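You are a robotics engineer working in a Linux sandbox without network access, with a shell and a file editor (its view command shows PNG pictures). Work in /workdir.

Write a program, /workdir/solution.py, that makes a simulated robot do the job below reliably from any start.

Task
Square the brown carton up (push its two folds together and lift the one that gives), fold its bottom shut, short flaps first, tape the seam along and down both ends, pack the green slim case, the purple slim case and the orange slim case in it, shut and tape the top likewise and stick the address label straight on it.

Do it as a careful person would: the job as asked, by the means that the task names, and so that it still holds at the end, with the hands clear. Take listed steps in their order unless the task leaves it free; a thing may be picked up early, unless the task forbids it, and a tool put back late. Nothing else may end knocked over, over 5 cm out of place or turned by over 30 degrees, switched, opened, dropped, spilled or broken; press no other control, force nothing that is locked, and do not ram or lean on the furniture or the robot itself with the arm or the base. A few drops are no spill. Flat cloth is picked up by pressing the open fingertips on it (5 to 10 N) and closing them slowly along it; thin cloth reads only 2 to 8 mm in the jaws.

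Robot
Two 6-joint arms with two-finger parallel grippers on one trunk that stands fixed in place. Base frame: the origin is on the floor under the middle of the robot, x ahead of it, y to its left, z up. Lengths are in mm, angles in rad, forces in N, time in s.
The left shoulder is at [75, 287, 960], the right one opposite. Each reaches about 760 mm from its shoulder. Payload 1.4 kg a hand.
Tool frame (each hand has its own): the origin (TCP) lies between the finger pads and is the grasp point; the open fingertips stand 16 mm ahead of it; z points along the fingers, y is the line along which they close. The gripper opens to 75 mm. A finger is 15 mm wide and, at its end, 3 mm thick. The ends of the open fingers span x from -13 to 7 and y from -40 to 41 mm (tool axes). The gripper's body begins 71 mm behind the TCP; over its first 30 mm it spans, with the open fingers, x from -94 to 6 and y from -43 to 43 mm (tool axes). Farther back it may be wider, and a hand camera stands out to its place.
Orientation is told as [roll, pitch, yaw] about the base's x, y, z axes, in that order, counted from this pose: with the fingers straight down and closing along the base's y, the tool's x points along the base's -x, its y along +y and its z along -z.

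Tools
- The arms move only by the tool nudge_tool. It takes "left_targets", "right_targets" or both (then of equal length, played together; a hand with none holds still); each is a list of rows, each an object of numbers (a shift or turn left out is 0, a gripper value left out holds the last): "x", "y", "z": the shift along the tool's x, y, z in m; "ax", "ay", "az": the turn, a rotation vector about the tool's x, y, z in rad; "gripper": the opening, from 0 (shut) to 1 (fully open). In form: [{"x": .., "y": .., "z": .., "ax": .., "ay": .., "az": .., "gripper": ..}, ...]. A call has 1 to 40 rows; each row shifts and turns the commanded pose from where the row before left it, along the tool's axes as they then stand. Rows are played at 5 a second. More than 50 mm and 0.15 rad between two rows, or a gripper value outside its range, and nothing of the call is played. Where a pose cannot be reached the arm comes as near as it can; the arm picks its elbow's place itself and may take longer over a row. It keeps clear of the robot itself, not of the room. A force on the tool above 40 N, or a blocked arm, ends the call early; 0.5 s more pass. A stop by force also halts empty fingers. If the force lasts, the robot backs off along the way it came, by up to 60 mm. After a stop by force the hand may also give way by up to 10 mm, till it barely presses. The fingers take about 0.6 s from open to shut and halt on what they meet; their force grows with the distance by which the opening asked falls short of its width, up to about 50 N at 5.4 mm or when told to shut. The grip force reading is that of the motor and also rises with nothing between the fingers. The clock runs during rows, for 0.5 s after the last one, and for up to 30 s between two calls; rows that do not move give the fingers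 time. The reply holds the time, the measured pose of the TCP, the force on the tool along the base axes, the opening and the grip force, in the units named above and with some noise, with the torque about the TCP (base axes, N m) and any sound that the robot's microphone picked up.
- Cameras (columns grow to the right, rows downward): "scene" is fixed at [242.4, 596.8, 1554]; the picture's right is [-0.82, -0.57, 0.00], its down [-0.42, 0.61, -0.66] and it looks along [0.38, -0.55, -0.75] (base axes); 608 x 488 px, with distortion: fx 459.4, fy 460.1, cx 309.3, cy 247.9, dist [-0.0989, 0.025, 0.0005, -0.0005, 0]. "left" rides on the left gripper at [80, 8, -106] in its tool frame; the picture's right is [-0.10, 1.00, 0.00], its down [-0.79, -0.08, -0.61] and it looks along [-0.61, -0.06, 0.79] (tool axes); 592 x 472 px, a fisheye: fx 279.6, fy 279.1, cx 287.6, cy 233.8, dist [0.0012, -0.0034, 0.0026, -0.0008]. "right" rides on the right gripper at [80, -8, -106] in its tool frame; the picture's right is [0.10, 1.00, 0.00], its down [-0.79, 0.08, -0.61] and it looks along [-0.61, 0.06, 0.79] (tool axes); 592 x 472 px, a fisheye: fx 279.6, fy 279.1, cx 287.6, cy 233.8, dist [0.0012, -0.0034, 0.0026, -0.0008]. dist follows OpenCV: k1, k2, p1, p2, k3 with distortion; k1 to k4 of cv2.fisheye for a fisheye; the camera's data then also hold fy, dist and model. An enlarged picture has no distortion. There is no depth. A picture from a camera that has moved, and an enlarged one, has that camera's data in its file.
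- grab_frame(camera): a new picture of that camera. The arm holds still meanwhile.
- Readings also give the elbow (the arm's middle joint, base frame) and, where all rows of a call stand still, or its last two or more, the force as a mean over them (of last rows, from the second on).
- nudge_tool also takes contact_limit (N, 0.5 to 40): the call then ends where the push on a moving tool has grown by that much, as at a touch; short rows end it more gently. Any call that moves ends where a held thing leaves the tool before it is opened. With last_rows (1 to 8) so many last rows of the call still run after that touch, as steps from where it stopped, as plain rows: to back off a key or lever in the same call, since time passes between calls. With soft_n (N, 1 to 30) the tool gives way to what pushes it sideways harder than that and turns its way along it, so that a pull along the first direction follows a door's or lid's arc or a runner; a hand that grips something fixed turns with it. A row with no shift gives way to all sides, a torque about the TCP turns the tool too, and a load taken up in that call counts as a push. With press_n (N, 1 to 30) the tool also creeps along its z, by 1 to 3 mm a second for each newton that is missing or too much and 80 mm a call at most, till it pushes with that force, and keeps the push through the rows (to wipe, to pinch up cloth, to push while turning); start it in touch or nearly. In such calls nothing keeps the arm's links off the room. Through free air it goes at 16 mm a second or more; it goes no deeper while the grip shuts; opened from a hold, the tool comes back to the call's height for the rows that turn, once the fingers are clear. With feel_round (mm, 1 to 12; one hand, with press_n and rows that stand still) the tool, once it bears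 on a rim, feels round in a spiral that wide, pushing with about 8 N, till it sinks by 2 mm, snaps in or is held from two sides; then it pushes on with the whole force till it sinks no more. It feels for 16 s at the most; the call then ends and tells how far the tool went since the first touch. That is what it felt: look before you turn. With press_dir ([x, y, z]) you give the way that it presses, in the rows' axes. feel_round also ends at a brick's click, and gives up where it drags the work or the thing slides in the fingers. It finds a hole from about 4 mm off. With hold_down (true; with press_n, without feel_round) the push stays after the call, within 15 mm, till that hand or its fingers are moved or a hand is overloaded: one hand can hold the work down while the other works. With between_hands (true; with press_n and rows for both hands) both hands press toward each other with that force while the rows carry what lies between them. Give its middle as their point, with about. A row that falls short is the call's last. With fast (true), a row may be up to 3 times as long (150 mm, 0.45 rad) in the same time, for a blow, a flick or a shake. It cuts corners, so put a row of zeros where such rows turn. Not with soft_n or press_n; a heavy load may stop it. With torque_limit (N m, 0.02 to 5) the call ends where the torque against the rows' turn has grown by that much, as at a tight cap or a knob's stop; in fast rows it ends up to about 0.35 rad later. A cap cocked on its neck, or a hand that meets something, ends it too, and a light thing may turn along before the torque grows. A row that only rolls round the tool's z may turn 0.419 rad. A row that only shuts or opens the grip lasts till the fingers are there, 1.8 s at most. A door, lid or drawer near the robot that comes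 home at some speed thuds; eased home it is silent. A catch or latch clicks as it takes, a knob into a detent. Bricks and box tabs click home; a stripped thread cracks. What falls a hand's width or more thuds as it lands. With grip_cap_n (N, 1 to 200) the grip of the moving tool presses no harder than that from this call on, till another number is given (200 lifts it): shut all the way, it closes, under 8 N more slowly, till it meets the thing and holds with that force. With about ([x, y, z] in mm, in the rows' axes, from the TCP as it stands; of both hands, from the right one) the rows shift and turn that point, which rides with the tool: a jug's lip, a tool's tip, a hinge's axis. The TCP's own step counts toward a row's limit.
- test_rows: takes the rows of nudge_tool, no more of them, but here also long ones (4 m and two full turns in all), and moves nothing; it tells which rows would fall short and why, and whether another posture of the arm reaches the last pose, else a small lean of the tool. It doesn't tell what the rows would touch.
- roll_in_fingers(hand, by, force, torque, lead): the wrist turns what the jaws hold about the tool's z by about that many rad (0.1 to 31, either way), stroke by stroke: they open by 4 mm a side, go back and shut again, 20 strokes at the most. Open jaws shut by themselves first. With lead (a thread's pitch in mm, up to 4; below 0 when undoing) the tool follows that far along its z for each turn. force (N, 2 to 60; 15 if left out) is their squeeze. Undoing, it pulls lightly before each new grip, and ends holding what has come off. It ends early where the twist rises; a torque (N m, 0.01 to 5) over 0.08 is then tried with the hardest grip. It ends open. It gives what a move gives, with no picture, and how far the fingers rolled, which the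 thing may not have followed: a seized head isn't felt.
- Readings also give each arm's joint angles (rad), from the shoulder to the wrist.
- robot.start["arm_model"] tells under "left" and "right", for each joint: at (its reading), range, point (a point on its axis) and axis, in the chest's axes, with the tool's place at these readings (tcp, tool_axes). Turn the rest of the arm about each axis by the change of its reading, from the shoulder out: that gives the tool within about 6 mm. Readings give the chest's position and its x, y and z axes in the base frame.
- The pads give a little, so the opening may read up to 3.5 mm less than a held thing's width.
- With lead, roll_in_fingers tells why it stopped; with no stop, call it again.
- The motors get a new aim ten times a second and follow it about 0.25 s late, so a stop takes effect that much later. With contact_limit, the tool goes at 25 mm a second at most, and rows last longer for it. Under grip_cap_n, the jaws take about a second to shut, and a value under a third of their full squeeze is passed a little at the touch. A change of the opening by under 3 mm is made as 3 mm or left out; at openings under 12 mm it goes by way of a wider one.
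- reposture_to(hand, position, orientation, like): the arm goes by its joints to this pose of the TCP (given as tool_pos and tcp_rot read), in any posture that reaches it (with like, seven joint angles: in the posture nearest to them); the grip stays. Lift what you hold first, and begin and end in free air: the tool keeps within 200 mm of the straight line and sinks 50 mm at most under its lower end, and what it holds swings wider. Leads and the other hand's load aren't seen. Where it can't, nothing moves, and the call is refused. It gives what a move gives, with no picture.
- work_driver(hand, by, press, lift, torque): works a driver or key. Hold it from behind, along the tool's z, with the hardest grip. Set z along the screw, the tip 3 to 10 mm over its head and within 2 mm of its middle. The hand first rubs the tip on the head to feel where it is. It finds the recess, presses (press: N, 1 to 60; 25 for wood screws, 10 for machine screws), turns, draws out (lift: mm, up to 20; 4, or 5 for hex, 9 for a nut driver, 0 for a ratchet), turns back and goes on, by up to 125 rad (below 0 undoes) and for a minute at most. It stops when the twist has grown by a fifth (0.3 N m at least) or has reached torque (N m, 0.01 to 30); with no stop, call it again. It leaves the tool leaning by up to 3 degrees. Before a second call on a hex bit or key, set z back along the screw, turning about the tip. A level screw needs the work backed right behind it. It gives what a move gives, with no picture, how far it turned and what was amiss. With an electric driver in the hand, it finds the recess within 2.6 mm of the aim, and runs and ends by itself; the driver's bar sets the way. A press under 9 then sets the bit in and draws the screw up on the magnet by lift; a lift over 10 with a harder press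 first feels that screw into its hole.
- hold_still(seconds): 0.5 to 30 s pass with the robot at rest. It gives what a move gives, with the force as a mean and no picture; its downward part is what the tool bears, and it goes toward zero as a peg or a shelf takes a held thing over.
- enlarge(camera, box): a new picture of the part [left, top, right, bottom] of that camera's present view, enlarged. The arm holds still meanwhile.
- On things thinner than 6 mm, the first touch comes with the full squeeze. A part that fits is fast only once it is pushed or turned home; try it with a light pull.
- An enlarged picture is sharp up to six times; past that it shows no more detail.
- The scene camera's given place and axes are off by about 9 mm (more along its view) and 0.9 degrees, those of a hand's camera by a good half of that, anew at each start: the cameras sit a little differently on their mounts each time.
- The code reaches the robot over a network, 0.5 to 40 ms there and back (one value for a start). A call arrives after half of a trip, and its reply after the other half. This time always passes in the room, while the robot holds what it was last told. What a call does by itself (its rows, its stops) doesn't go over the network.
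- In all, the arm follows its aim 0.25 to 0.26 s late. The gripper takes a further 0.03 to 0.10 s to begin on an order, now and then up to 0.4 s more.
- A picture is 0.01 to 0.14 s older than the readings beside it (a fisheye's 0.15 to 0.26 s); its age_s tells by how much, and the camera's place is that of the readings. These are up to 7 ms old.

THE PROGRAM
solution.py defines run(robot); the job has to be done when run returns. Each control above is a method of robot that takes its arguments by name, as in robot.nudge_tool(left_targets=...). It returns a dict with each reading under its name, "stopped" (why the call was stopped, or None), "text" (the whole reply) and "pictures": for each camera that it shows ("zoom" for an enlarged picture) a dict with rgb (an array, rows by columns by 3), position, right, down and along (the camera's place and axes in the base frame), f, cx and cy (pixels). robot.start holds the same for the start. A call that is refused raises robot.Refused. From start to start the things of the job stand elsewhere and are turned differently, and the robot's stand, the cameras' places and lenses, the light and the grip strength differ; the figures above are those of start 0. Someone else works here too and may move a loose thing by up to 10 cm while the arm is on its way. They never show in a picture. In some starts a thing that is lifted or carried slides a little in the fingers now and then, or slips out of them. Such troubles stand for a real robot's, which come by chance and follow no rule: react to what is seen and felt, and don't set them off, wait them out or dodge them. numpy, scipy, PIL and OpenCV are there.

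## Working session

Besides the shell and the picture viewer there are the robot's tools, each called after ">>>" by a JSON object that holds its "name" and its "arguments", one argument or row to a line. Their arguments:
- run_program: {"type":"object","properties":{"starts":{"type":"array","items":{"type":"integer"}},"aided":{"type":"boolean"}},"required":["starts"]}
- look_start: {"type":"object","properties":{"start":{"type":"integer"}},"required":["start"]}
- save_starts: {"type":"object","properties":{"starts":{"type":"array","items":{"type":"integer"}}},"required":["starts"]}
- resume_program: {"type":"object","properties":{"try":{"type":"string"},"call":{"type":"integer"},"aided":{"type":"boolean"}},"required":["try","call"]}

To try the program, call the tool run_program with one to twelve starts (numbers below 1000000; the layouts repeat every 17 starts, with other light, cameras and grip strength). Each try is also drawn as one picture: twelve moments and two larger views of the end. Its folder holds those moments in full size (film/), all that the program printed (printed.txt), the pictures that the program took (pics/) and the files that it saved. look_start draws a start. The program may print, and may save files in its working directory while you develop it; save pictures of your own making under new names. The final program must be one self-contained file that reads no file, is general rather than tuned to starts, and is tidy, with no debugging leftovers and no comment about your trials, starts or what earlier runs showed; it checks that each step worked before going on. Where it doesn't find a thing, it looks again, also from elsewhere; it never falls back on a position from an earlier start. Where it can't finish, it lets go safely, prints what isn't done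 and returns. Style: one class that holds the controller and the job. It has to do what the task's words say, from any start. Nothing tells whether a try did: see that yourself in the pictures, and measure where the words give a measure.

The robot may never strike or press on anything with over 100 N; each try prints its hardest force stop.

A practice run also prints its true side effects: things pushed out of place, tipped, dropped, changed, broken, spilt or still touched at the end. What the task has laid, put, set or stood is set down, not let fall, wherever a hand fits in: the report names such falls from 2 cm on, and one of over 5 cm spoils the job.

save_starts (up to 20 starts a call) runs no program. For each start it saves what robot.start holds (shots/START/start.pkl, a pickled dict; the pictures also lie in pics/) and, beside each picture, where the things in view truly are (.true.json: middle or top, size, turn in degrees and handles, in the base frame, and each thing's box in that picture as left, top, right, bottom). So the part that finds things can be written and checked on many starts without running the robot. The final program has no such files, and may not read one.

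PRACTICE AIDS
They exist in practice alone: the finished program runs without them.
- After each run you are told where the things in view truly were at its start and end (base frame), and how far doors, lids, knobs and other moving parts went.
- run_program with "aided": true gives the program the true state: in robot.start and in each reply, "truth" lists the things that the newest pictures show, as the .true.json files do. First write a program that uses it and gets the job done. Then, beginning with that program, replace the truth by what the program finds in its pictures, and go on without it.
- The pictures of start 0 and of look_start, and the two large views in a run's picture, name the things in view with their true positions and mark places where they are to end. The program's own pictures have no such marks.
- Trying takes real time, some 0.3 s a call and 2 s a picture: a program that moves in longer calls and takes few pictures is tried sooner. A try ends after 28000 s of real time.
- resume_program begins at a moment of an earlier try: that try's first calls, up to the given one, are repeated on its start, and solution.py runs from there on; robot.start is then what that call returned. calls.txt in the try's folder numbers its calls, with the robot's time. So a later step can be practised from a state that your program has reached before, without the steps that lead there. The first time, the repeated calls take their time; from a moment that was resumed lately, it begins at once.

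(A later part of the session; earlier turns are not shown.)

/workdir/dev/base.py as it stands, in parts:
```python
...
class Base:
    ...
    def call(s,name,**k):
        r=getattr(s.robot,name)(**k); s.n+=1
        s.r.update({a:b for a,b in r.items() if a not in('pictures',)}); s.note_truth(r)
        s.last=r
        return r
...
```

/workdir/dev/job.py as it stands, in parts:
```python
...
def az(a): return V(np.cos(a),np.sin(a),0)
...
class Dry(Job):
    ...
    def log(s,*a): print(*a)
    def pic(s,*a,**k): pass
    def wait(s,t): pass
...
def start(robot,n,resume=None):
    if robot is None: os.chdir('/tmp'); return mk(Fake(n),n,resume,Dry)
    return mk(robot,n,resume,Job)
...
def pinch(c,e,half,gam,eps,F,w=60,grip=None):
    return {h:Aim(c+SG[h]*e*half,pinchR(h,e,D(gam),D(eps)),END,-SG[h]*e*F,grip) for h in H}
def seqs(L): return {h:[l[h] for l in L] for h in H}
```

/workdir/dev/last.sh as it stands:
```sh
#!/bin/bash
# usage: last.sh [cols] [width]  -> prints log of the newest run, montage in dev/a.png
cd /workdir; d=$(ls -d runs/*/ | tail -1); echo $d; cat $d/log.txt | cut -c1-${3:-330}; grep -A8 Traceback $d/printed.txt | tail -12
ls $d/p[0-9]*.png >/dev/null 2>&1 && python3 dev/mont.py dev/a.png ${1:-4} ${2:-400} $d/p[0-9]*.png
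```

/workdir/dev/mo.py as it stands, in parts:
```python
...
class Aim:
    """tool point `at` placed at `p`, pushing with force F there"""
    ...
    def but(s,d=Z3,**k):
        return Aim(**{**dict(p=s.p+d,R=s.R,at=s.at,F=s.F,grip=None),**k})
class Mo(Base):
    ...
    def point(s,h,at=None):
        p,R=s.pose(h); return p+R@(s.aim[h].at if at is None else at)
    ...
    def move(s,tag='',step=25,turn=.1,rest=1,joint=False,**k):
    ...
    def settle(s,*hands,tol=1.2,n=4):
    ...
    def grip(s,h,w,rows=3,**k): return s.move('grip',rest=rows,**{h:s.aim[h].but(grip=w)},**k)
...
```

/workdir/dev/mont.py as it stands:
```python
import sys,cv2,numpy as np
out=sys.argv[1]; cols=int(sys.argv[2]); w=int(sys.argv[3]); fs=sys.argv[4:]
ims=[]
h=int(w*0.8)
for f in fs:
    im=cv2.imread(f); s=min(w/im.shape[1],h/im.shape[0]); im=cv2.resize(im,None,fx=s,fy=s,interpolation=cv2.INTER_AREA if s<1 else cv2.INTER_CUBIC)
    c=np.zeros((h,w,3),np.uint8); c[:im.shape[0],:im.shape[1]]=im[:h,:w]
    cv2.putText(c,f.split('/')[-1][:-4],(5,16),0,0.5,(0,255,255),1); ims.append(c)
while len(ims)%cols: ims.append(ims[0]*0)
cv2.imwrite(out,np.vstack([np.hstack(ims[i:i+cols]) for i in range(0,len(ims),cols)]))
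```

```bash
cd /workdir; dev/last.sh 8 200 | grep -v "^#.* T $"
```

```text
runs/042_start4/
start 85.9 :[441.0, 175.0, 853.0] left wall:90.1 left bottom flap:0.0 [ 335.6   85.9 1008.2] [4.2, -0.8, 2.2]
held 45 88.5 :[441.0, 175.0, 853.0] left wall:90.1 left bottom flap:48.0 [350.6  85.6 922.5] [-3.6, 1.3, 4.3]
free 90.8 :[441.0, 175.0, 853.0] left wall:89.9 left bottom flap:22.0 [339.7  83.  989.2] [-3.7, 0.9, -3.1]
5s later 96.3 :[441.0, 176.0, 853.0] left wall:89.7 left bottom flap:22.0 [339.1  83.8 988.6] [-4.8, 1.7, -2.7]
held 90 99.0 :[449.0, 176.0, 854.0] left wall:89.8 left bottom flap:74.6 [376.6  87.  879.5] [-3.4, 0.4, 3.5]
free 102.2 :[460.0, 176.0, 855.0] left wall:90.5 left bottom flap:-7.3 [326.7  87.8 979.6] [-4.8, 2.6, -4.7]
5s later 107.8 :[460.0, 176.0, 855.0] left wall:90.5 left bottom flap:-7.6 [326.6  87.9 979.9] [-4.0, 2.5, -2.9]
held 90 110.5 :[461.0, 176.0, 854.0] left wall:90.6 left bottom flap:67.1 [374.2  86.6 877.6] [-3.4, 0.1, 2.8]
waited 20 131.1 :[461.0, 176.0, 854.0] left wall:90.5 left bottom flap:67.2 [375.5  86.7 878.5] [-2.5, -0.3, 3.4]
free 134.3 :[464.0, 176.0, 855.0] left wall:90.4 left bottom flap:-8.5 [328.3  88.2 978.6] [-5.1, 2.4, -5.2]
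5s later 139.9 :[464.0, 176.0, 855.0] left wall:90.4 left bottom flap:-8.8 [328.3  88.4 979. ] [-4.7, 2.6, -3.2]
held 115 142.5 :[476.0, 175.0, 854.0] left wall:91.0 left bottom flap:76.1 [395.3  88.5 872.9] [-8.4, 2.0, -2.1]
free 145.8 :[475.0, 173.0, 854.0] left wall:91.2 left bottom flap:0.8 [334.1  85.7 985.1] [-4.0, 1.4, -4.3]
5s later 151.4 :[475.0, 173.0, 854.0] left wall:91.1 left bottom flap:1.4 [335.6  85.3 987.6] [-2.4, 1.2, -1.9]
held 115 154.0 :[515.0, 165.0, 853.0] left wall:93.2 left bottom flap:51.8 [397.4  90.2 872.5] [-6.7, 1.1, 0.1]
waited 10 164.6 :[516.0, 164.0, 853.0] left wall:93.4 left bottom flap:51.8 [398.2  90.1 872.3] [-7.4, 2.2, 0.3]
free 167.8 :[515.0, 164.0, 854.0] left wall:93.7 left bottom flap:11.1 [341.   84.2 991.9] [-3.3, 1.8, -1.9]
5s later 173.4 :[515.0, 164.0, 854.0] left wall:93.6 left bottom flap:11.1 [340.1  85.2 991.1] [-2.9, 2.0, -2.1]
held 115 176.1 :[572.0, 135.0, 850.0] left wall:105.8 left bottom flap:8.6 [410.1  89.2 888.6] [-6.4, 1.7, -2.0]
waited 30 206.7 :[578.0, 130.0, 849.0] left wall:108.0 left bottom flap:6.7 [411.8  89.3 889. ] [-5.6, 1.8, -0.6]
free 209.9 :[575.0, 129.0, 849.0] left wall:109.0 left bottom flap:11.0 [340.9  84.4 990. ] [-3.4, 1.8, -1.5]
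5s later 215.5 :[575.0, 129.0, 849.0] left wall:109.1 left bottom flap:11.3 [339.3  86.2 988.9] [-3.5, 2.0, -3.4]
```

```bash
cd /workdir; python3 - <<'E'
import pickle,sys
sys.path.insert(0,'dev')
from job import *
h=pickle.load(open('/workdir/runs/042_start4/hist.pkl','rb'))
for e in h:
    if e['n'] in (36,38,44,46,49): print(e['n'],e['tag'],e['aim']['left']['p'],e['cmd']['left'][0],e['r']['left_tool_pos'],e['r']['left_joint angles'],ik('left',*e['cmd']['left']),e['r']['right_force'],[l for l in e['r']['text'].split('\n') if not l.startswith(('left_','right_','chest'))])
E
python3 dev/mont.py dev/a.png 4 400 runs/042_start4/p0{37,39,44,46,50,58}_left.png runs/042_start4/film/*0[68]*
```

```text
36 press [ 441.6  267.3 1027.3] [ 436.7  279.3 1036.3] [434.7, 279.3, 1034.6] [-0.258, 0.368, 0.0, 1.337, 1.274, 0.71, -0.374] (array([-0.3,  0.4,  1.3,  1.3,  0.7, -0.4]), np.float64(0.24696919112395355)) [-0.1, -0.6, 8.7] ['clock: 83.3', "right joints allow a turn about the tool's z of: [1.396, -2.618]"]
38 pic [ 337.   85. 1005.] [ 326.9   93.  1019. ] [325.9, 94.1, 1018.5] [0.646, -0.218, 0.0, 1.979, 0.677, 1.534, -0.035] (array([ 0.7, -0.2,  2. ,  0.7,  1.6, -0. ]), np.float64(0.8794098716454921)) [0.6, -1.0, 8.3] ['taken']
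44 pic [337.  85. 990.] [ 329.5   91.9 1000.5] [329.5, 91.9, 999.0] [0.648, -0.199, 0.0, 2.039, 0.607, 1.538, -0.042] (array([ 0.6, -0.2,  2. ,  0.6,  1.5, -0.1]), np.float64(0.9086403591086829)) [-0.9, -0.4, 9.2] ['taken']
46 pic [395.  85. 905.] [379.6  96.1 899.4] [364.9, 97.5, 883.8] [0.492, -0.03, 0.0, 2.723, -0.658, 1.347, -0.07] (array([ 0.5, -0. ,  2.7, -0.8,  1.4, -0.1]), np.float64(0.3287637972075297)) [-0.9, -0.3, 8.2] ['taken']
49 wait [337.  85. 990.] [ 329.5   91.9 1000.5] [317.6, 95.8, 990.9] [0.651, -0.197, 0.0, 2.044, 0.654, 1.524, -0.037] (array([ 0.6, -0.2,  2. ,  0.6,  1.5, -0.1]), np.float64(0.9086403591086829)) [-0.9, -0.1, 7.7] ['clock: 107.8'][ WARN:0@0.009] global loadsave.cpp:275 findDecoder imread_('runs/042_start4/p037_left.png'): can't open/read file: check file path/integrity
Traceback (most recent call last):
  File "/workdir/dev/mont.py", line 6, in <module>
    im=cv2.imread(f); s=min(w/im.shape[1],h/im.shape[0]); im=cv2.resize(im,None,fx=s,fy=s,interpolation=cv2.INTER_AREA if s<1 else cv2.INTER_CUBIC)
                              ^^^^^^^^
AttributeError: 'NoneType' object has no attribute 'shape'
```

View /workdir/runs/042_start4/film.png

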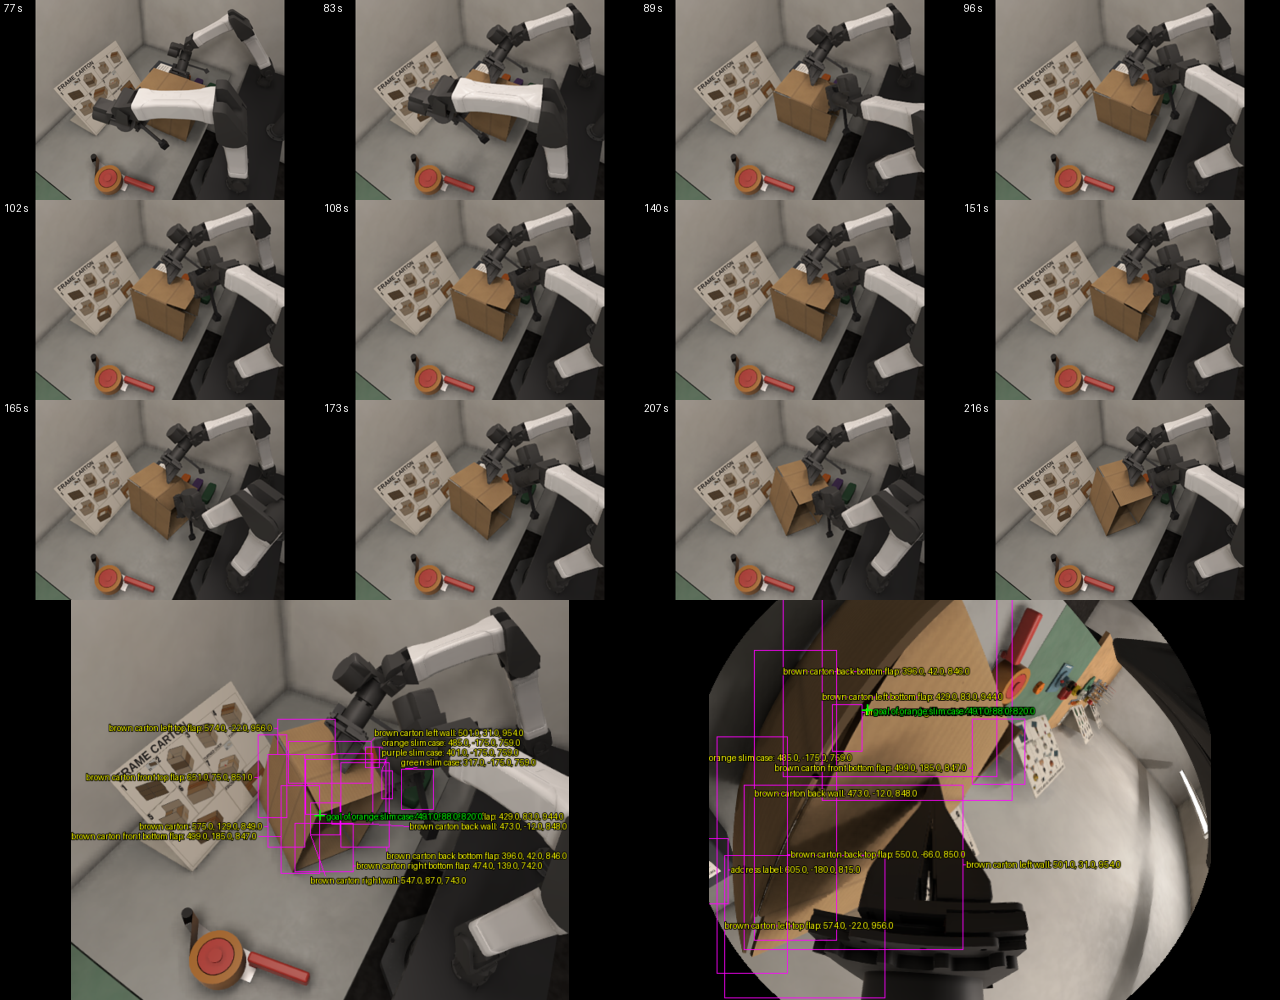

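```bash
cd /workdir; cat > /tmp/t1.py <<'E'
import sys; sys.path.insert(0,'/workdir/dev')
from job import *
def R(p,yaw,al=0): return Ry(D(al))@Rz(D(yaw))@Ry(D(p-90))@R0
for x,z,al in ((325,853,0),(360,853,0),(325,920,0),(300,950,45),(350,1010,66),(400,1000,90),(350,1000,90),(450,1000,90)):
  for h,y in (('left',170),('right',-4)):
   for yw in (0,15):
    print(x,z,al,h[0],yw,' '.join('%d:%5.2f'%(p+al,min(ik(h,V(x,y,z),R(p,-SG[h]*yw,al))[1],.5)) for p in range(-45,46,10)))
E
python3 /tmp/t1.py; python3 -c "import mujoco" ; pip list 2>/dev/null | head -30; which gcc cc g++
```

```text
325 853 0 l 0 -45:-1.87 -35:-1.83 -25:-1.74 -15:-1.56 -5:-1.22 5:-0.60 15: 0.00 25: 0.11 35: 0.25 45: 0.40
325 853 0 l 15 -45:-1.86 -35:-1.82 -25:-1.76 -15:-1.66 -5:-1.45 5:-0.98 15:-0.10 25: 0.02 35: 0.17 45: 0.34
325 853 0 r 0 -45:-1.46 -35:-1.41 -25:-1.30 -15:-1.05 -5:-0.53 5: 0.25 15: 0.42 25: 0.50 35: 0.50 45: 0.50
325 853 0 r 15 -45:-1.43 -35:-1.34 -25:-1.19 -15:-0.93 -5:-0.54 5:-0.03 15: 0.45 25: 0.50 35: 0.50 45: 0.50
360 853 0 l 0 -45:-1.72 -35:-1.66 -25:-1.55 -15:-1.35 -5:-1.01 5:-0.46 15: 0.10 25: 0.20 35: 0.34 45: 0.49
360 853 0 l 15 -45:-1.72 -35:-1.66 -25:-1.58 -15:-1.43 -5:-1.16 5:-0.66 15: 0.02 25: 0.12 35: 0.27 45: 0.44
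360 853 0 r 0 -45:-1.35 -35:-1.28 -25:-1.14 -15:-0.88 -5:-0.41 5: 0.22 15: 0.50 25: 0.50 35: 0.50 45: 0.50
360 853 0 r 15 -45:-1.32 -35:-1.23 -25:-1.07 -15:-0.82 -5:-0.45 5: 0.00 15: 0.47 25: 0.50 35: 0.50 45: 0.50
325 920 0 l 0 -45:-1.90 -35:-1.83 -25:-1.69 -15:-1.40 -5:-0.75 5:-0.03 15: 0.11 25: 0.27 35: 0.43 45: 0.50
325 920 0 l 15 -45:-1.91 -35:-1.86 -25:-1.77 -15:-1.58 -5:-0.99 5:-0.13 15: 0.02 25: 0.18 35: 0.35 45: 0.50
325 920 0 r 0 -45:-1.44 -35:-1.36 -25:-1.20 -15:-0.90 -5:-0.30 5: 0.31 15: 0.42 25: 0.50 35: 0.50 45: 0.50
325 920 0 r 15 -45:-1.40 -35:-1.28 -25:-1.07 -15:-0.74 -5:-0.25 5: 0.33 15: 0.50 25: 0.50 35: 0.50 45: 0.50
300 950 45 l 0 0:-0.08 10: 0.09 20: 0.26 30: 0.42 40: 0.50 50: 0.50 60: 0.50 70: 0.50 80: 0.48 90: 0.33
300 950 45 l 15 0:-0.18 10:-0.03 20: 0.13 30: 0.29 40: 0.45 50: 0.50 60: 0.50 70: 0.50 80: 0.50 90: 0.39
300 950 45 r 0 0: 0.21 10: 0.29 20: 0.44 30: 0.50 40: 0.50 50: 0.50 60: 0.50 70: 0.49 80: 0.34 90: 0.18
300 950 45 r 15 0: 0.13 10: 0.45 20: 0.50 30: 0.50 40: 0.50 50: 0.50 60: 0.50 70: 0.50 80: 0.50 90: 0.36
350 1010 66 l 0 21: 0.50 31: 0.50 41: 0.50 51: 0.50 61: 0.50 71: 0.39 81: 0.21 91: 0.02 101:-0.17 111:-0.38
350 1010 66 l 15 21: 0.44 31: 0.50 41: 0.50 51: 0.50 61: 0.50 71: 0.50 81: 0.31 91: 0.11 101:-0.10 111:-0.31
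350 1010 66 r 0 21: 0.50 31: 0.50 41: 0.50 51: 0.50 61: 0.39 71: 0.19 81:-0.03 91:-0.40 101:-0.49 111:-0.58
350 1010 66 r 15 21: 0.50 31: 0.50 41: 0.50 51: 0.50 61: 0.50 71: 0.49 81: 0.28 91: 0.03 101:-0.38 111:-0.51
400 1000 90 l 0 45: 0.50 55: 0.50 65: 0.50 75: 0.33 85: 0.10 95:-0.15 105:-0.49 115:-0.68 125:-0.78 135:-0.89
400 1000 90 l 15 45: 0.50 55: 0.50 65: 0.50 75: 0.46 85: 0.23 95:-0.02 105:-0.30 115:-0.66 125:-0.77 135:-0.88
400 1000 90 r 0 45: 0.50 55: 0.50 65: 0.31 75: 0.03 85:-0.29 95:-0.39 105:-0.61 115:-0.80 125:-0.97 135:-1.10
400 1000 90 r 15 45: 0.50 55: 0.50 65: 0.50 75: 0.39 85: 0.13 95:-0.27 105:-0.38 115:-0.57 125:-0.78 135:-0.97
350 1000 90 l 0 45: 0.50 55: 0.50 65: 0.50 75: 0.36 85: 0.17 95:-0.01 105:-0.21 115:-0.41 125:-0.64 135:-0.91
350 1000 90 l 15 45: 0.50 55: 0.50 65: 0.50 75: 0.49 85: 0.29 95: 0.10 105:-0.11 115:-0.32 125:-0.54 135:-0.81
350 1000 90 r 0 45: 0.50 55: 0.50 65: 0.36 75: 0.16 85:-0.07 95:-0.42 105:-0.51 115:-0.60 125:-0.70 135:-0.81
350 1000 90 r 15 45: 0.50 55: 0.50 65: 0.50 75: 0.47 85: 0.27 95: 0.05 105:-0.25 115:-0.51 125:-0.63 135:-0.76
450 1000 90 l 0 45: 0.50 55: 0.50 65: 0.50 75: 0.25 85:-0.06 95:-0.42 105:-0.54 115:-0.65 125:-0.82 135:-0.96
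450 1000 90 l 15 45: 0.50 55: 0.50 65: 0.50 75: 0.39 85: 0.10 95:-0.36 105:-0.50 115:-0.62 125:-0.74 135:-0.91
450 1000 90 r 0 45: 0.50 55: 0.44 65: 0.11 75:-0.19 85:-0.48 95:-0.75 105:-0.99 115:-1.20 125:-1.38 135:-1.52
450 1000 90 r 15 45: 0.50 55: 0.50 65: 0.48 75: 0.16 85:-0.15 95:-0.45 105:-0.72 115:-0.98 125:-1.21 135:-1.40which: no gcc in (/usr/local/sbin:/usr/local/bin:/usr/sbin:/usr/bin:/sbin:/bin)
which: no cc in (/usr/local/sbin:/usr/local/bin:/usr/sbin:/usr/bin:/sbin:/bin)
which: no g++ in (/usr/local/sbin:/usr/local/bin:/usr/sbin:/usr/bin:/sbin:/bin)
```

```bash
cd /workdir
cat > solution.py <<'E'
import sys; sys.path.insert(0,'/workdir/dev')
from job import *
def run(robot):
    b=start(robot,4,('040_start4',33))
    c=V(444-38,81,853); e=az(D(91)); g=25; e0=30; F=6
    b.move('clear',right=b.aim['right'].but(V(0,-30,70)),left=b.aim['left'].but(V(0,40,0)))
    b.move('ready',**pinch(c+UP*25,e,125,g,e0,0,grip=0),joint=True)
    b.move('near',**pinch(c,e,95,g,e0,0)); b.settle(*H)
    b.move('touch',**pinch(c,e,87,g,e0,F),step=5)
    hw=np.linalg.norm(b.point('left')-b.point('right'))/2; b.log('half',hw)
    b.move('lift',**pinch(c+UP*60,e,hw,g,e0+35,F),step=10); b.pic('scene')
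    b.move('lift',**pinch(c+UP*115,e,hw,g,e0+70,F),step=8); b.wait(1); b.pic('scene')
    b.move('down',**pinch(V(406,81,935),e,hw,g,e0+75,F),step=8); b.pic('scene')
    b.move('down',**pinch(V(406,81,912),e,hw,g,e0+75,F),step=5); b.pic('scene')
    b.move('off',**pinch(V(406,81,914),e,135,g,e0+60,0),step=10); b.pic('scene'); b.pic('left'); b.pic('right')
if __name__=='__main__': run(None)
E
python3 solution.py | grep -E "!!|Error"
```

```text
(no output)
```

>>> {"name": "resume_program", "arguments": {
  "try": "040_start4",
  "call": 33,
  "aided": true
}}

```text
start 4: the program ran to its end; ended at 102 s after 20 calls; force stops 0; side effects: parcel back bottom is still touched; picture: runs/043_start4/film.png
truly, at the start (base frame, mm): brown carton middle [435.0, 235.0, 742.0], turned -90.0 degrees; green slim case middle [317.0, -175.0, 759.0], turned -90.0 degrees; brown carton inside top [390.0, 235.0, 828.0], turned -90.0 degrees; purple slim case middle [401.0, -175.0, 759.0], turned -90.0 degrees; orange slim case middle [485.0, -175.0, 759.0], turned -90.0 degrees; address label middle [605.0, -180.0, 815.0], turned -90.0 degrees; brown carton right bottom flap middle [345.0, 40.0, 745.0], turned to -0.0 degrees (shut 90.0, open 0.0); brown carton back bottom flap middle [341.0, 65.0, 752.0], turned to 0.0 degrees (shut 90.0, open 0.0); brown carton back wall middle [435.0, 65.0, 752.0], turned to 178.0 degrees (shut 90.0, open 0.0); brown carton front bottom flap middle [341.0, 235.0, 742.0], turned to 0.0 degrees (shut 90.0, open 0.0); brown carton left bottom flap middle [345.0, 260.0, 749.0], turned to 0.0 degrees (shut 90.0, open 0.0); brown carton back top flap middle [529.0, 65.0, 752.0], turned to 0.0 degrees (shut 90.0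, open 0.0); brown carton left wall middle [435.0, 260.0, 749.0], turned to 2.0 degrees (shut 90.0, open 0.0); label feeder middle [631.0, -180.0, 777.0], turned -90.0 degrees; brown carton front top flap middle [529.0, 235.0, 742.0], turned to 0.0 degrees (shut 90.0, open 0.0); brown carton left top flap middle [525.0, 260.0, 749.0], turned to 0.0 degrees (shut 90.0, open 0.0)
truly, at the end (base frame, mm): brown carton middle [421.0, 71.0, 828.0], turned -64.0 degrees; green slim case middle [315.0, -181.0, 759.0], turned -90.0 degrees; brown carton inside top [411.0, -9.0, 882.0], turned -64.0 degrees; purple slim case middle [430.0, -262.0, 759.0], turned -116.0 degrees; orange slim case middle [509.0, -231.0, 759.0], turned -110.0 degrees; address label middle [605.0, -180.0, 815.0], turned -90.0 degrees; brown carton left bottom flap middle [348.0, 16.0, 915.0], turned to 1.0 degrees (shut 90.0, open 0.0); brown carton back bottom flap middle [414.0, -125.0, 830.0], turned to 1.0 degrees (shut 90.0, open 0.0); brown carton left wall middle [429.0, 56.0, 916.0], turned to 50.7 degrees (shut 90.0, open 0.0); brown carton back wall middle [498.0, -84.0, 830.0], turned to 129.3 degrees (shut 90.0, open 0.0); brown carton front bottom flap middle [337.0, 30.0, 827.0], turned to -0.4 degrees (shut 90.0, open 0.0); brown carton left top flap middle [509.0, 96.0, 916.0], turned to 0.1 degrees (shut 90.0, open 0.0); brown carton front top flap middle [505.0, 113.0, 828.0], turned to -0.0 degrees (shut 90.0, open 0.0); brown carton back top flap middle [582.0, -42.0, 830.0], turned to 0.1 degrees (shut 90.0, open 0.0); label feeder middle [631.0, -180.0, 777.0], turned -90.0 degrees; red tape gun middle [469.0, 484.0, 769.0], turned 10.0 degrees
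truly, parts that move: brown carton right bottom flap turns from 90 (shut) to 0 (open) degrees: -0 at the start, -0 to 1.3 on the way, 1.2 at the end; brown carton back bottom flap turns from 90 (shut) to 0 (open) degrees: 0 at the start, 0 to 1 on the way, 1 at the end; brown carton back wall turns from 90 (shut) to 0 (open) degrees: 178 at the start, 87.4 to 178 on the way, 129.3 at the end; brown carton front bottom flap turns from 90 (shut) to 0 (open) degrees: 0 at the start, -0.4 to 2.4 on the way, -0.4 at the end; brown carton left bottom flap turns from 90 (shut) to 0 (open) degrees: 0 at the start, 0 to 3.6 on the way, 1 at the end; brown carton back top flap turns from 90 (shut) to 0 (open) degrees: 0 at the start, 0 to 0.1 on the way, 0.1 at the end; brown carton left wall turns from 90 (shut) to 0 (open) degrees: 2 at the start, 2 to 92.6 on the way, 50.7 at the end; brown carton front top flap turns from 90 (shut) to 0 (open) degrees: 0 at the start, 0 to 0 on the way, -0 at the end
```

```bash
cd /workdir; dev/last.sh 4 400 | tail -22
```

```text
#40 t=90.1 touch l p[404. 167.7 852.1] e[-0.5 -0.3 -0.9] r[-0.5 0.2 0.2] F[1 9 3] g0.0
#40 t=90.1 touch r p[408.9 -7.6 855.3] e[ 1.3 -1.6 2.3] r[ 0.4 -0.1 -0.1] F[-2 -9 4] g0.0
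half 87.67522400842176
#41 t=92.3 lift l p[402.3 159.1 915.4] e[-2.1 -9.5 2.4] r[-1.1 -0.3 -1.7] F[-4 0 0] g0.0
#41 t=92.3 lift r p[400.6  8.4 925.5] e[-6.9 15.1 12.5] r[ 2.5 -1.7 3.8] F[ 0 0 -4] g0.0
#42 T brown carton:[473, 154, 912] y-99 t78 | left wall:57
#43 t=94.5 lift l p[402.7 155.7 974.5] e[ -1.7 -13.  6.5] r[-2. -0.1 -0.9] F[-5 -1 -2] g0.0
#43 t=94.5 lift r p[399.5  8.8 978.7] e[-8. 15.4 10.7] r[ 3.1 -1.7 2.9] F[-7 0 -1] g0.0
#44 t=96.1 wait l p[402.1 155.6 974.7] e[ -2.4 -13.1  6.7] r[-2.  0.1 -0.8] F[-5 -1 -1] g0.0
#44 t=96.1 wait r p[398.5  8.5 978.5] e[-9. 15.1 10.5] r[ 3. -1.3 2.8] F[-6 0 0] g0.0
#45 T brown carton:[464, 117, 845] y-88 t69 | left wall:69
#46 t=97.9 down l p[400.1 151.3 954.1] e[ -4.3 -17.4 19.1] r[-4.5 1.5 0.3] F[-4 2 6] g0.0
#46 t=97.9 down r p[396.4 12.2 960.2] e[-11.1 18.9 25.2] r[ 5.8 -2.  4.2] F[-3 -1 4] g0.0
#47 T brown carton:[461, 116, 847] y-85 t69 | left wall:69
#48 t=99.7 down l p[400.5 154.6 916.8] e[ -4. -14.  4.8] r[-3.  2.3 0. ] F[0 1 1] g0.0
#48 t=99.7 down r p[400.5 17.9 954.7] e[-7. 24.5 42.7] r[ 8.8 -3.3 5.5] F[0 0 6] g0.0
#49 T brown carton:[463, 122, 843] y-88 t66 | left wall:66
#50 t=101.6 off l p[402.5 214. 911.5] e[-1.1 -2. -2.5] r[-0.3 0.7 -0.1] F[ 5 1 -1] g0.0
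#50 t=101.6 off r p[408.3 -48.9 921.6] e[-0.1 5.  7.6] r[ 1.6 -0.7 1.1] F[5 1 1] g0.0
#51 T brown carton:[421, 71, 828] y-64 t51 | left wall:51
#52 T brown carton:[421, 71, 828] y-64 t51 | left wall:51
#53 T brown carton:[421, 71, 828] y-64 t51 | left wall:51
```

View /workdir/dev/a.png

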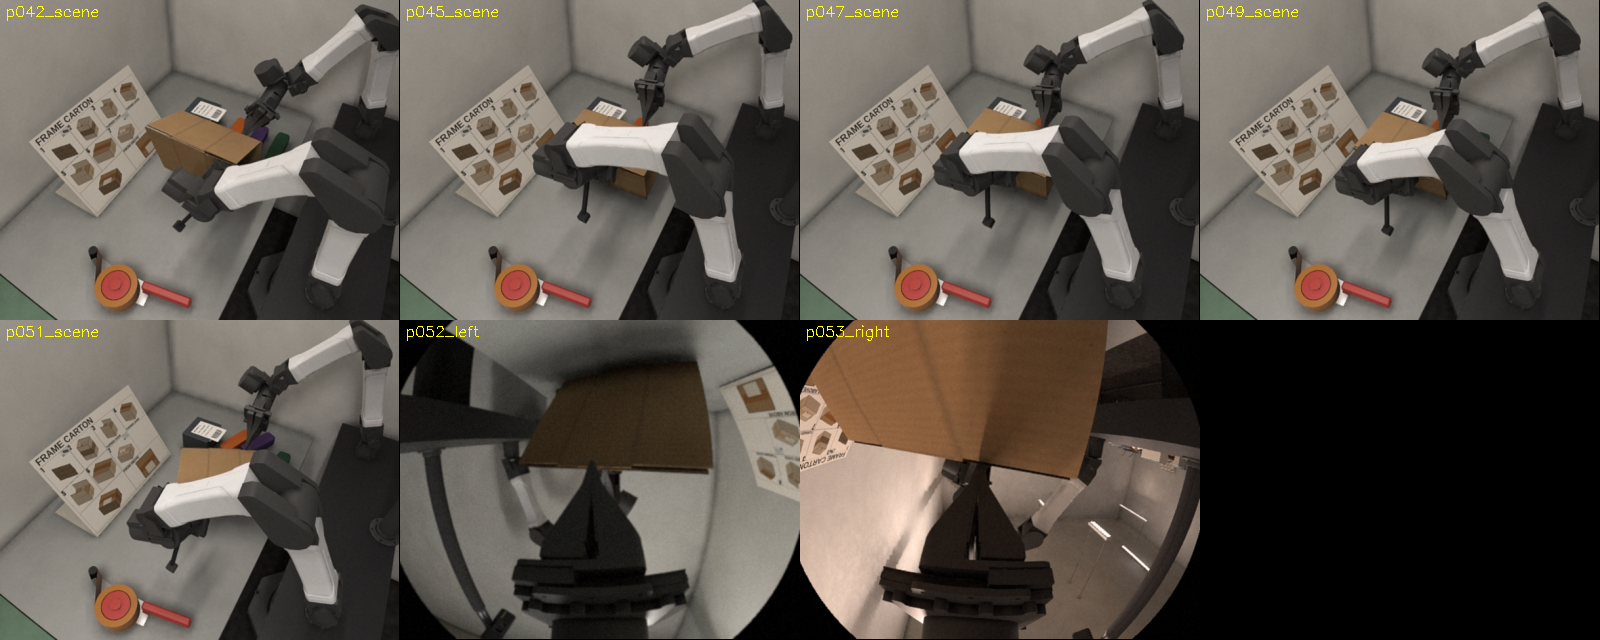

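```bash
cd /workdir
cat > solution.py <<'E'
import sys; sys.path.insert(0,'/workdir/dev')
from job import *
def run(robot):
    b=start(robot,4,('040_start4',33))
    def hold(x,y,psi,al,pitch,up=0,back=0,grip=None,wide=86):
        Z=Rz(D(psi)); G=V(x,y,740+up+262*np.sin(D(al))+112*np.cos(D(al)))-Z@Ry(D(al))@V(back,0,0)
        return {h:Aim(G+Z@V(0,SG[h]*wide,0),Z@Ry(D(pitch-90))@R0,grip=grip) for h in H}
    b.move('clear',right=b.aim['right'].but(V(-20,-40,70)),left=b.aim['left'].but(V(-40,40,0)))
    b.move('ready',**hold(318,80,1,0,40,up=40,back=45,grip=40,wide=130),joint=True)
    b.move('ready',**hold(318,80,1,0,25,back=45)); b.settle(*H); b.pic('left'); b.pic('right')
    b.move('in',**hold(318,80,1,0,25),step=12)
    b.move('grip',**hold(318,80,1,0,25,grip=0),rest=6,grip_cap_n=20); b.pic('left')
    b.move('s1',**seqs([hold(320,70,1,15,40,5),hold(330,60,1,30,55,8),hold(340,50,1,45,70,0)]),step=15); b.pic('scene')
    for h in H:
        b.grip(h,16); b.move('re',**{h:hold(340,50,1,45,25)[h]}); b.grip(h,0,rows=6)
    b.pic('scene')
    b.move('s2',**seqs([hold(360,50,5,60,40,10),hold(380,50,10,75,55,12),hold(400,50,15,90,70,12),hold(400,50,15,90,70,-2)]),step=15); b.pic('scene')
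    b.move('open',**hold(400,50,15,90,70,grip=40),rest=3); b.move('off',**hold(400,50,15,90,60,back=50)); b.pic('scene'); b.pic('right')
if __name__=='__main__': run(None)
E
python3 solution.py | grep -E "!!|Error|s2"
```

```text
s2 l [ 377.7  133.1 1000. ] m0.36 [0.51, 0.22, 1.49, 1.18, 1.81, 0.74]
s2 r [ 422.3  -33.1 1000. ] m0.28 [0.65, 0.59, 0.97, 1.26, 1.7, 0.37]
```

>>> {"name": "resume_program", "arguments": {
  "try": "040_start4",
  "call": 33,
  "aided": true
}}

```text
start 4: the program ran to its end; ended at 115 s after 27 calls; force stops 0; side effects: none; picture: runs/044_start4/film.png
truly, at the start (base frame, mm): brown carton middle [435.0, 235.0, 742.0], turned -90.0 degrees; green slim case middle [317.0, -175.0, 759.0], turned -90.0 degrees; brown carton inside top [390.0, 235.0, 828.0], turned -90.0 degrees; purple slim case middle [401.0, -175.0, 759.0], turned -90.0 degrees; orange slim case middle [485.0, -175.0, 759.0], turned -90.0 degrees; address label middle [605.0, -180.0, 815.0], turned -90.0 degrees; brown carton right bottom flap middle [345.0, 40.0, 745.0], turned to -0.0 degrees (shut 90.0, open 0.0); brown carton back bottom flap middle [341.0, 65.0, 752.0], turned to 0.0 degrees (shut 90.0, open 0.0); brown carton back wall middle [435.0, 65.0, 752.0], turned to 178.0 degrees (shut 90.0, open 0.0); brown carton front bottom flap middle [341.0, 235.0, 742.0], turned to 0.0 degrees (shut 90.0, open 0.0); brown carton left bottom flap middle [345.0, 260.0, 749.0], turned to 0.0 degrees (shut 90.0, open 0.0); brown carton back top flap middle [529.0, 65.0, 752.0], turned to 0.0 degrees (shut 90.0, open 0.0); brown carton left wall middle [435.0, 260.0, 749.0], turned to 2.0 degrees (shut 90.0, open 0.0); label feeder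 middle [631.0, -180.0, 777.0], turned -90.0 degrees; brown carton front top flap middle [529.0, 235.0, 742.0], turned to 0.0 degrees (shut 90.0, open 0.0); brown carton left top flap middle [525.0, 260.0, 749.0], turned to 0.0 degrees (shut 90.0, open 0.0)
truly, at the end (base frame, mm): brown carton middle [446.0, 170.0, 853.0], turned -87.0 degrees; green slim case middle [317.0, -175.0, 759.0], turned -90.0 degrees; brown carton inside top [406.0, 81.0, 854.0], turned -87.0 degrees; purple slim case middle [401.0, -175.0, 759.0], turned -90.0 degrees; orange slim case middle [485.0, -175.0, 759.0], turned -90.0 degrees; address label middle [605.0, -180.0, 815.0], turned -90.0 degrees; brown carton left bottom flap middle [360.0, 80.0, 965.0], turned to 0.0 degrees (shut 90.0, open 0.0); brown carton left wall middle [450.0, 85.0, 965.0], turned to 89.4 degrees (shut 90.0, open 0.0); brown carton left top flap middle [540.0, 90.0, 965.0], turned to 0.0 degrees (shut 90.0, open 0.0); brown carton back bottom flap middle [361.0, -8.0, 854.0], turned to 0.0 degrees (shut 90.0, open 0.0); brown carton front bottom flap middle [352.0, 165.0, 853.0], turned to 0.2 degrees (shut 90.0, open 0.0); brown carton back wall middle [455.0, -3.0, 854.0], turned to 90.6 degrees (shut 90.0, open 0.0); brown carton back top flap middle [549.0, 2.0, 854.0], turned to 0.0 degrees (shut 90.0, open 0.0); brown carton front top flap middle [539.0, 176.0, 853.0], turned to 0.0 degrees (shut 90.0, open 0.0); brown carton right bottom flap middle [361.0, 78.0, 742.0], turned to 0.2 degrees (shut 90.0, open 0.0); brown carton right wall middle [450.0, 82.0, 742.0], turned to 89.4 degrees (shut 90.0, open 0.0)
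truly, parts that move: brown carton right bottom flap turns from 90 (shut) to 0 (open) degrees: -0 at the start, -0 to 0.2 on the way, 0.2 at the end; brown carton back bottom flap turns from 90 (shut) to 0 (open) degrees: 0 at the start, 0 to 0 on the way, 0 at the end; brown carton back wall turns from 90 (shut) to 0 (open) degrees: 178 at the start, 87.4 to 178 on the way, 90.6 at the end; brown carton front bottom flap turns from 90 (shut) to 0 (open) degrees: 0 at the start, 0 to 0.2 on the way, 0.2 at the end; brown carton left bottom flap turns from 90 (shut) to 0 (open) degrees: 0 at the start, 0 to 0 on the way, 0 at the end; brown carton back top flap turns from 90 (shut) to 0 (open) degrees: 0 at the start, 0 to 0 on the way, 0 at the end; brown carton left wall turns from 90 (shut) to 0 (open) degrees: 2 at the start, 2 to 92.6 on the way, 89.4 at the end; brown carton front top flap turns from 90 (shut) to 0 (open) degrees: 0 at the start, 0 to 0 on the way, 0 at the end
```

```bash
cd /workdir; dev/last.sh 4 400 | grep -v settle| tail -32
```

```text
     >> left hand out of reach, approached as far as the arm can: row 2 (row 2: the arm would meet the robot's body; short by 19.0 mm and 0.087 rad)
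     >> right hand out of reach, approached as far as the arm can: row 2 (row 2: the arm would meet the robot's body; short by 20.0 mm and 0.087 rad)
     >> left hand out of reach, approached as far as the arm can: row 1 (row 1: the arm would meet the robot's body; short by 6.0 mm and 0.017 rad)
     >> right hand out of reach, approached as far as the arm can: row 1 (row 1: the arm would meet the robot's body; short by 13.0 mm and 0.035 rad)
     >> right hand out of reach, approached as far as the arm can: row 1 (row 1: the arm would meet the robot's body; short by 4.0 mm and 0.017 rad)
#41 T brown carton:[441, 176, 853] y-89 t89 | left wall:89
#42 T brown carton:[441, 176, 853] y-89 t89 | left wall:89
#43 t=88.0 in l p[282.1 190.5 868. ] e[-34.4 24.5 16. ] r[ 0.8 12.2 0.1] F[-3 0 -1] g40.0
#43 t=88.0 in r p[273.5 -36.2 878.2] e[-46. -30.2 26.2] r[-0. 10.5 -0.1] F[1 0 2] g40.0
     >> right hand out of reach, approached as far as the arm can: row 1 (row 1: the arm would meet the robot's body; short by 13.0 mm and 0.052 rad)
#44 t=92.1 grip l p[285.8 185.5 871.2] e[-30.7 19.5 19.2] r[ 0.1 11.5 -0.9] F[-2 1 -1] g0.0
#44 t=92.1 grip r p[273.7 -37. 877.6] e[-45.8 -31.  25.6] r[-0. 10.3 -0.1] F[ 1 -1 3] g0.0
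#45 T brown carton:[441, 176, 853] y-89 t89 | left wall:89
#46 t=95.3 s1 l p[ 334.9 157.5 1025.6] e[-3.6 21.5 21.1] r[-0.8 10.3 -0.9] F[-5 2 -3] g0.0
#46 t=95.3 s1 r p[ 315.7 -75.1 1028.9] e[-25.8 -39.1 24.4] r[-1.  9.5 -0.8] F[-6 -3 -5] g0.0
#47 T brown carton:[446, 170, 853] y-87 t89 | left wall:89
#48 t=97.0 grip l p[ 333.6 158. 1027.1] e[-4.9 22. 22.6] r[-0.5 10.9 -0.8] F[-4 1 -4] g15.9
#49 t=99.3 re l p[ 333.7 161.2 1029.5] e[-4.8 25.2 25. ] r[-1.2 10.9 -0.3] F[ 3 -1 3] g15.9
#50 t=102.1 grip l p[ 334.8 161.5 1030.2] e[-3.7 25.5 25.7] r[-1. 10.3 -0.2] F[ 2 -1 3] g0.0
#51 t=104.1 grip r p[ 314.2 -75.6 1029.5] e[-27.3 -39.6 25. ] r[-1.  9.9 -0.8] F[ 0 0 -1] g15.9
#52 t=106.6 re r p[ 317.1 -75. 1031.5] e[-24.4 -39.  27. ] r[-0.9 10.1 -1.2] F[3 3 3] g15.9
#53 t=109.2 grip r p[ 318.3 -74.2 1032.5] e[-23.2 -38.2 28. ] r[-0.6 9.5 -1.3] F[2 4 2] g0.0
#54 T brown carton:[446, 170, 853] y-87 t89 | left wall:89
#55 t=112.0 s2 l p[ 372.4 155.3 1015.3] e[-5.3 22.2 15.3] r[-1. 11. -0.3] F[ 5 -3 2] g0.0
#55 t=112.0 s2 r p[ 397.  -73. 1015.3] e[-25.3 -39.9 15.3] r[-0.4 9.3 -0.9] F[4 3 3] g0.0
#56 T brown carton:[446, 170, 853] y-87 t89 | left wall:89
#57 t=113.5 open l p[ 374.5 154.5 1021.9] e[-3.2 21.4 19.9] r[-1.3 10.3 -0.3] F[-3 0 -3] g40.0
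#57 t=113.5 open r p[ 394.5 -74.6 1015.1] e[-27.8 -41.5 13.1] r[-0.8 9.8 -0.9] F[-6 -4 -4] g40.0
#58 t=114.6 off l p[ 385.4 157.7 1071.2] e[ 7.7 24.6 19.2] r[-1.4 10.  0.1] F[ 0 1 -2] g40.0
#58 t=114.6 off r p[ 406.  -75.6 1060.5] e[-16.3 -42.5  8.5] r[-1.5 10.2 -1.1] F[3 1 1] g40.0
#59 T brown carton:[446, 170, 853] y-87 t89 | left wall:89
#60 T brown carton:[446, 170, 853] y-87 t89 | left wall:89
```

View /workdir/dev/a.png

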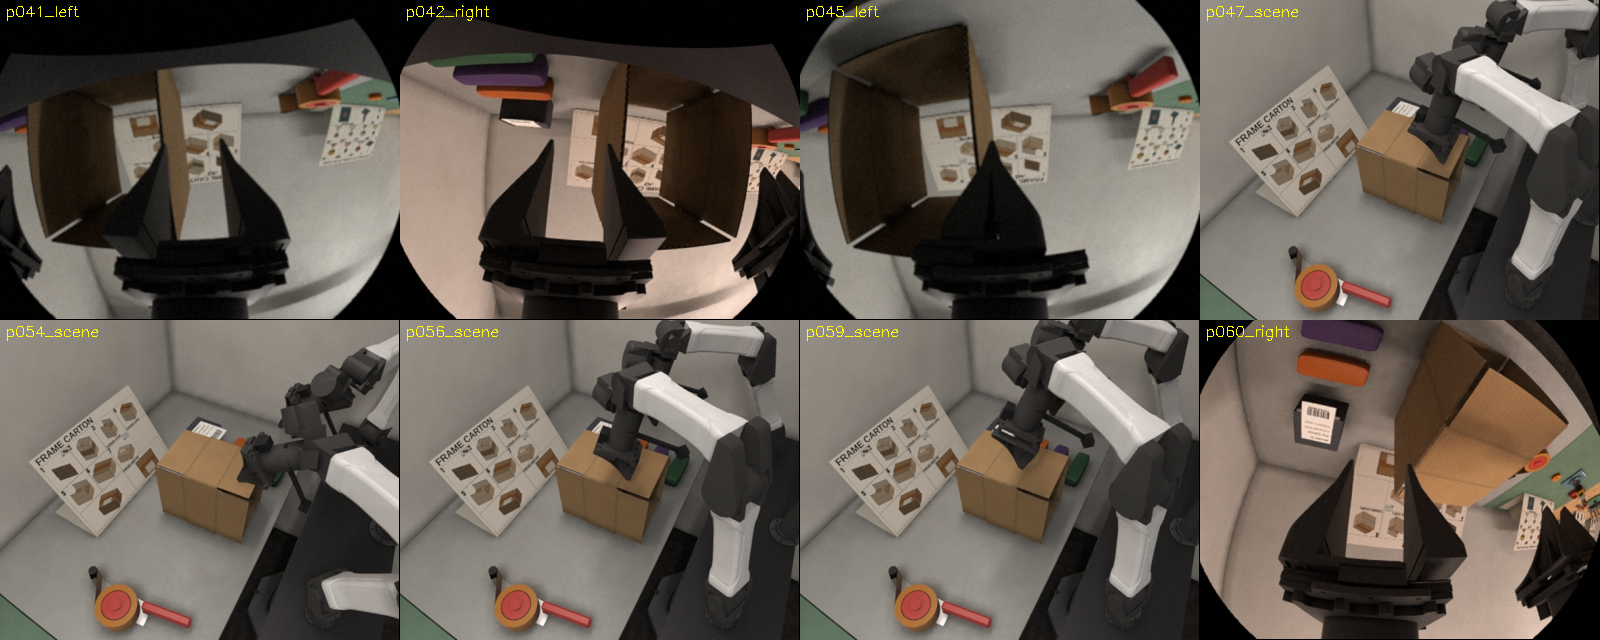

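```bash
cd /workdir; head -24 runs/044_start4/log.txt | cut -c1-220; python3 - <<'E'
import pickle
h=pickle.load(open('/workdir/runs/044_start4/hist.pkl','rb'))
for e in h:
    if e['n'] in (35,): print({k:v for k,v in e['r'].items() if k in('stopped','text')})
d=pickle.load(open('/workdir/shots/4/start.pkl','rb')); print(d.keys()); print(d['arm_model'].keys(), d['text'][:1500])
E
```

```text
#34 t=78.8 clear l p[400.6 306.5 982.8] e[-1. -0.9 -4.5] r[ 0.1 0.8 -0.3] F[5 3 0] g0.0
#34 t=78.8 clear r p[421.3 -82. 909.4] e[-0.3 0.9 -0.2] r[-0.1 -0.4 0.1] F[ 1 1 -1] g18.9
#35 t=82.7 ready l p[271.3 208.8 895.7] e[ 0.6 -0.4 3.7] r[-0.8 -0.3 -0.1] F[2 1 0] g40.0
#35 t=82.7 ready r p[276.6 -49.9 893.8] e[1.3 0.9 1.8] r[0.5 0.3 0.1] F[3 4 0] g40.0
#36 t=83.7 ready l p[268.4 196.4 874. ] e[-3.1 31.2 22. ] r[ 0.9 11.6 0.1] F[2 1 2] g40.0
#36 t=83.7 ready r p[272.2 -37.7 876.9] e[ -2.3 -30.9 24.9] r[-0.4 11.1 0.1] F[0 0 1] g40.0
     >> left hand out of reach, approached as far as the arm can: row 2 (row 2: the arm would meet the robot's body; short by 19.0 mm and 0.087 rad)
     >> right hand out of reach, approached as far as the arm can: row 2 (row 2: the arm would meet the robot's body; short by 20.0 mm and 0.087 rad)
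#37 t=84.4 settle l p[269.4 196.7 874.6] e[-2.1 31.5 22.6] r[ 0.5 11.  0.7] F[2 0 3] g40.0
#37 t=84.4 settle r p[273.3 -37.2 878. ] e[ -1.2 -30.4 26. ] r[-0.3 10.6 -0. ] F[ 1 -1 2] g40.0
     >> left hand out of reach, approached as far as the arm can: row 1 (row 1: the arm would meet the robot's body; short by 6.0 mm and 0.017 rad)
     >> right hand out of reach, approached as far as the arm can: row 1 (row 1: the arm would meet the robot's body; short by 13.0 mm and 0.035 rad)
#38 t=85.4 settle l p[269.5 196.5 874.7] e[-2. 31.3 22.7] r[ 0.5 10.9 0.6] F[2 0 3] g40.0
#38 t=85.4 settle r p[273.7 -36.2 878.4] e[ -0.8 -29.4 26.4] r[ 0.1 10.5 -0.1] F[0 0 2] g40.0
#39 t=86.1 settle l p[269.5 196.5 874.6] e[-2. 31.3 22.6] r[ 0.5 10.9 0.6] F[2 0 2] g40.0
#39 t=86.1 settle r p[273.6 -36.2 878.3] e[ -0.9 -29.4 26.3] r[ 0.1 10.5 -0.1] F[0 0 2] g40.0
     >> right hand out of reach, approached as far as the arm can: row 1 (row 1: the arm would meet the robot's body; short by 4.0 mm and 0.017 rad)
#40 t=87.1 settle l p[269.4 196.5 874.5] e[-2.1 31.3 22.5] r[ 0.5 10.9 0.6] F[1 0 2] g40.0
#40 t=87.1 settle r p[273.6 -36.2 878.2] e[ -0.9 -29.4 26.2] r[ 0. 10.5 0. ] F[1 0 1] g40.0
#41 T brown carton:[441, 176, 853] y-89 t89 | left wall:89
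#42 T brown carton:[441, 176, 853] y-89 t89 | left wall:89
#43 t=88.0 in l p[282.1 190.5 868. ] e[-34.4 24.5 16. ] r[ 0.8 12.2 0.1] F[-3 0 -1] g40.0
#43 t=88.0 in r p[273.5 -36.2 878.2] e[-46. -30.2 26.2] r[-0. 10.5 -0.1] F[1 0 2] g40.0
     >> right hand out of reach, approached as far as the arm can: row 1 (row 1: the arm would meet the robot's body; short by 13.0 mm and 0.052 rad)
{'stopped': None, 'text': "clock: 82.7\nleft_tool_pos: [271.3, 208.8, 895.7]\nleft_tcp_rot: [-0.023, -0.878, 0.033]\nleft_force: [1.8, 1.4, 0.3]\nleft_wrist_torque: [0.09, 0.09, -0.08]\nleft_grip_width: 40.0\nleft_grip_force: 0.0\nleft_joint angles: [0.684, -0.689, 0.0, 2.798, 0.284, 2.082, 0.503]\nleft_elbow: [-55.0, 393.9, 1164.1]\nright_tool_pos: [276.6, -49.9, 893.8]\nright_tcp_rot: [0.014, -0.868, 0.009]\nright_force: [2.7, 4.2, -0.2]\nright_wrist_torque: [-0.07, 0.09, 0.05]\nright_grip_width: 40.0\nright_grip_force: 0.0\nright_joint angles: [1.124, -0.003, 0.0, 2.327, 0.325, 2.318, 0.913]\nright_elbow: [67.9, -283.0, 1224.1]\nleft joints allow a turn about the tool's z of: [2.269, -1.571]\nright joints allow a turn about the tool's z of: [1.047, -2.443]\nchest position: [0.0, 0.1, 960.0]\nchest axes: [[1.0, 0.0, 0.0], [0.0, 1.0, 0.0], [0.0, 0.0, 1.0]]"}
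dict_keys(['stopped', 'text', 'clock', 'left_tool_pos', 'left_tcp_rot', 'left_force', 'left_wrist_torque', 'left_grip_width', 'left_grip_force', 'left_joint angles', 'left_elbow', 'right_tool_pos', 'right_tcp_rot', 'right_force', 'right_wrist_torque', 'right_grip_width', 'right_grip_force', 'right_joint angles', 'right_elbow', 'chest position', 'chest axes', 'pictures', 'arm_model'])
dict_keys(['left', 'right']) clock: 0.0
left_tool_pos: [249.5, 111.0, 1021.5]
left_tcp_rot: [-0.01, 0.005, -0.005]
left_force: [-0.3, 0.3, 1.1]
left_wrist_torque: [-0.01, -0.01, -0.02]
left_grip_width: 75.1
left_grip_force: 0.1
left_joint angles: [0.675, 0.115, 0.0, 1.539, 1.484, 1.559, 0.668]
left_elbow: [100.1, 268.3, 1222.0]
right_tool_pos: [313.5, -108.8, 977.2]
right_tcp_rot: [0.012, 0.004, 0.012]
right_force: [0.2, 0.0, -0.3]
right_wrist_torque: [0.0, -0.04, 0.0]
right_grip_width: 75.1
right_grip_force: 0.1
right_joint angles: [0.567, 0.311, 0.0, 1.475, 1.353, 1.559, 0.555]
right_elbow: [145.0, -246.0, 1211.1]
chest position: [0.0, 0.1, 960.0]
chest axes: [[1.0, -0.0002, 0.0], [0.0002, 1.0, 0.0], [0.0, 0.0, 1.0]]
```

```bash
cd /workdir; python3 - <<'E'
s=open('solution.py').read()
s=s.replace("up=40,back=45,grip=40,wide=130","up=40,back=32,grip=40,wide=130").replace("25,back=45","25,back=32")
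s=s.replace("    b.move('ready',**hold(318,80,1,0,25,back=32))","""    if robot:
      p0,Rc=b.cmd['right']
      for y in (0,-150,-300):
        for z in (790,830,870,900,930):
          R=Ry(D(-45))@R0; rows=[]; p,Rp=p0,Rc
          for x in range(190,40,-5):
            t=V(x,y,z)-R@V(80,-8,-106); d=Rp.T@(t-p)/1000; rows.append(dict(zip(('x','y','z','ax','ay','az'),map(float,np.r_[d,rv(Rp.T@R)])))); p,Rp=t,R
          r=b.call('test_rows',right_targets=rows); b.log(y,z,r['text'][:170].replace('\\n',' '))
    b.move('ready',**hold(318,80,1,0,25,back=32))""")
open('solution.py','w').write(s)
E
python3 solution.py | grep -E "!!|Error"
```

```text
(no output)
```

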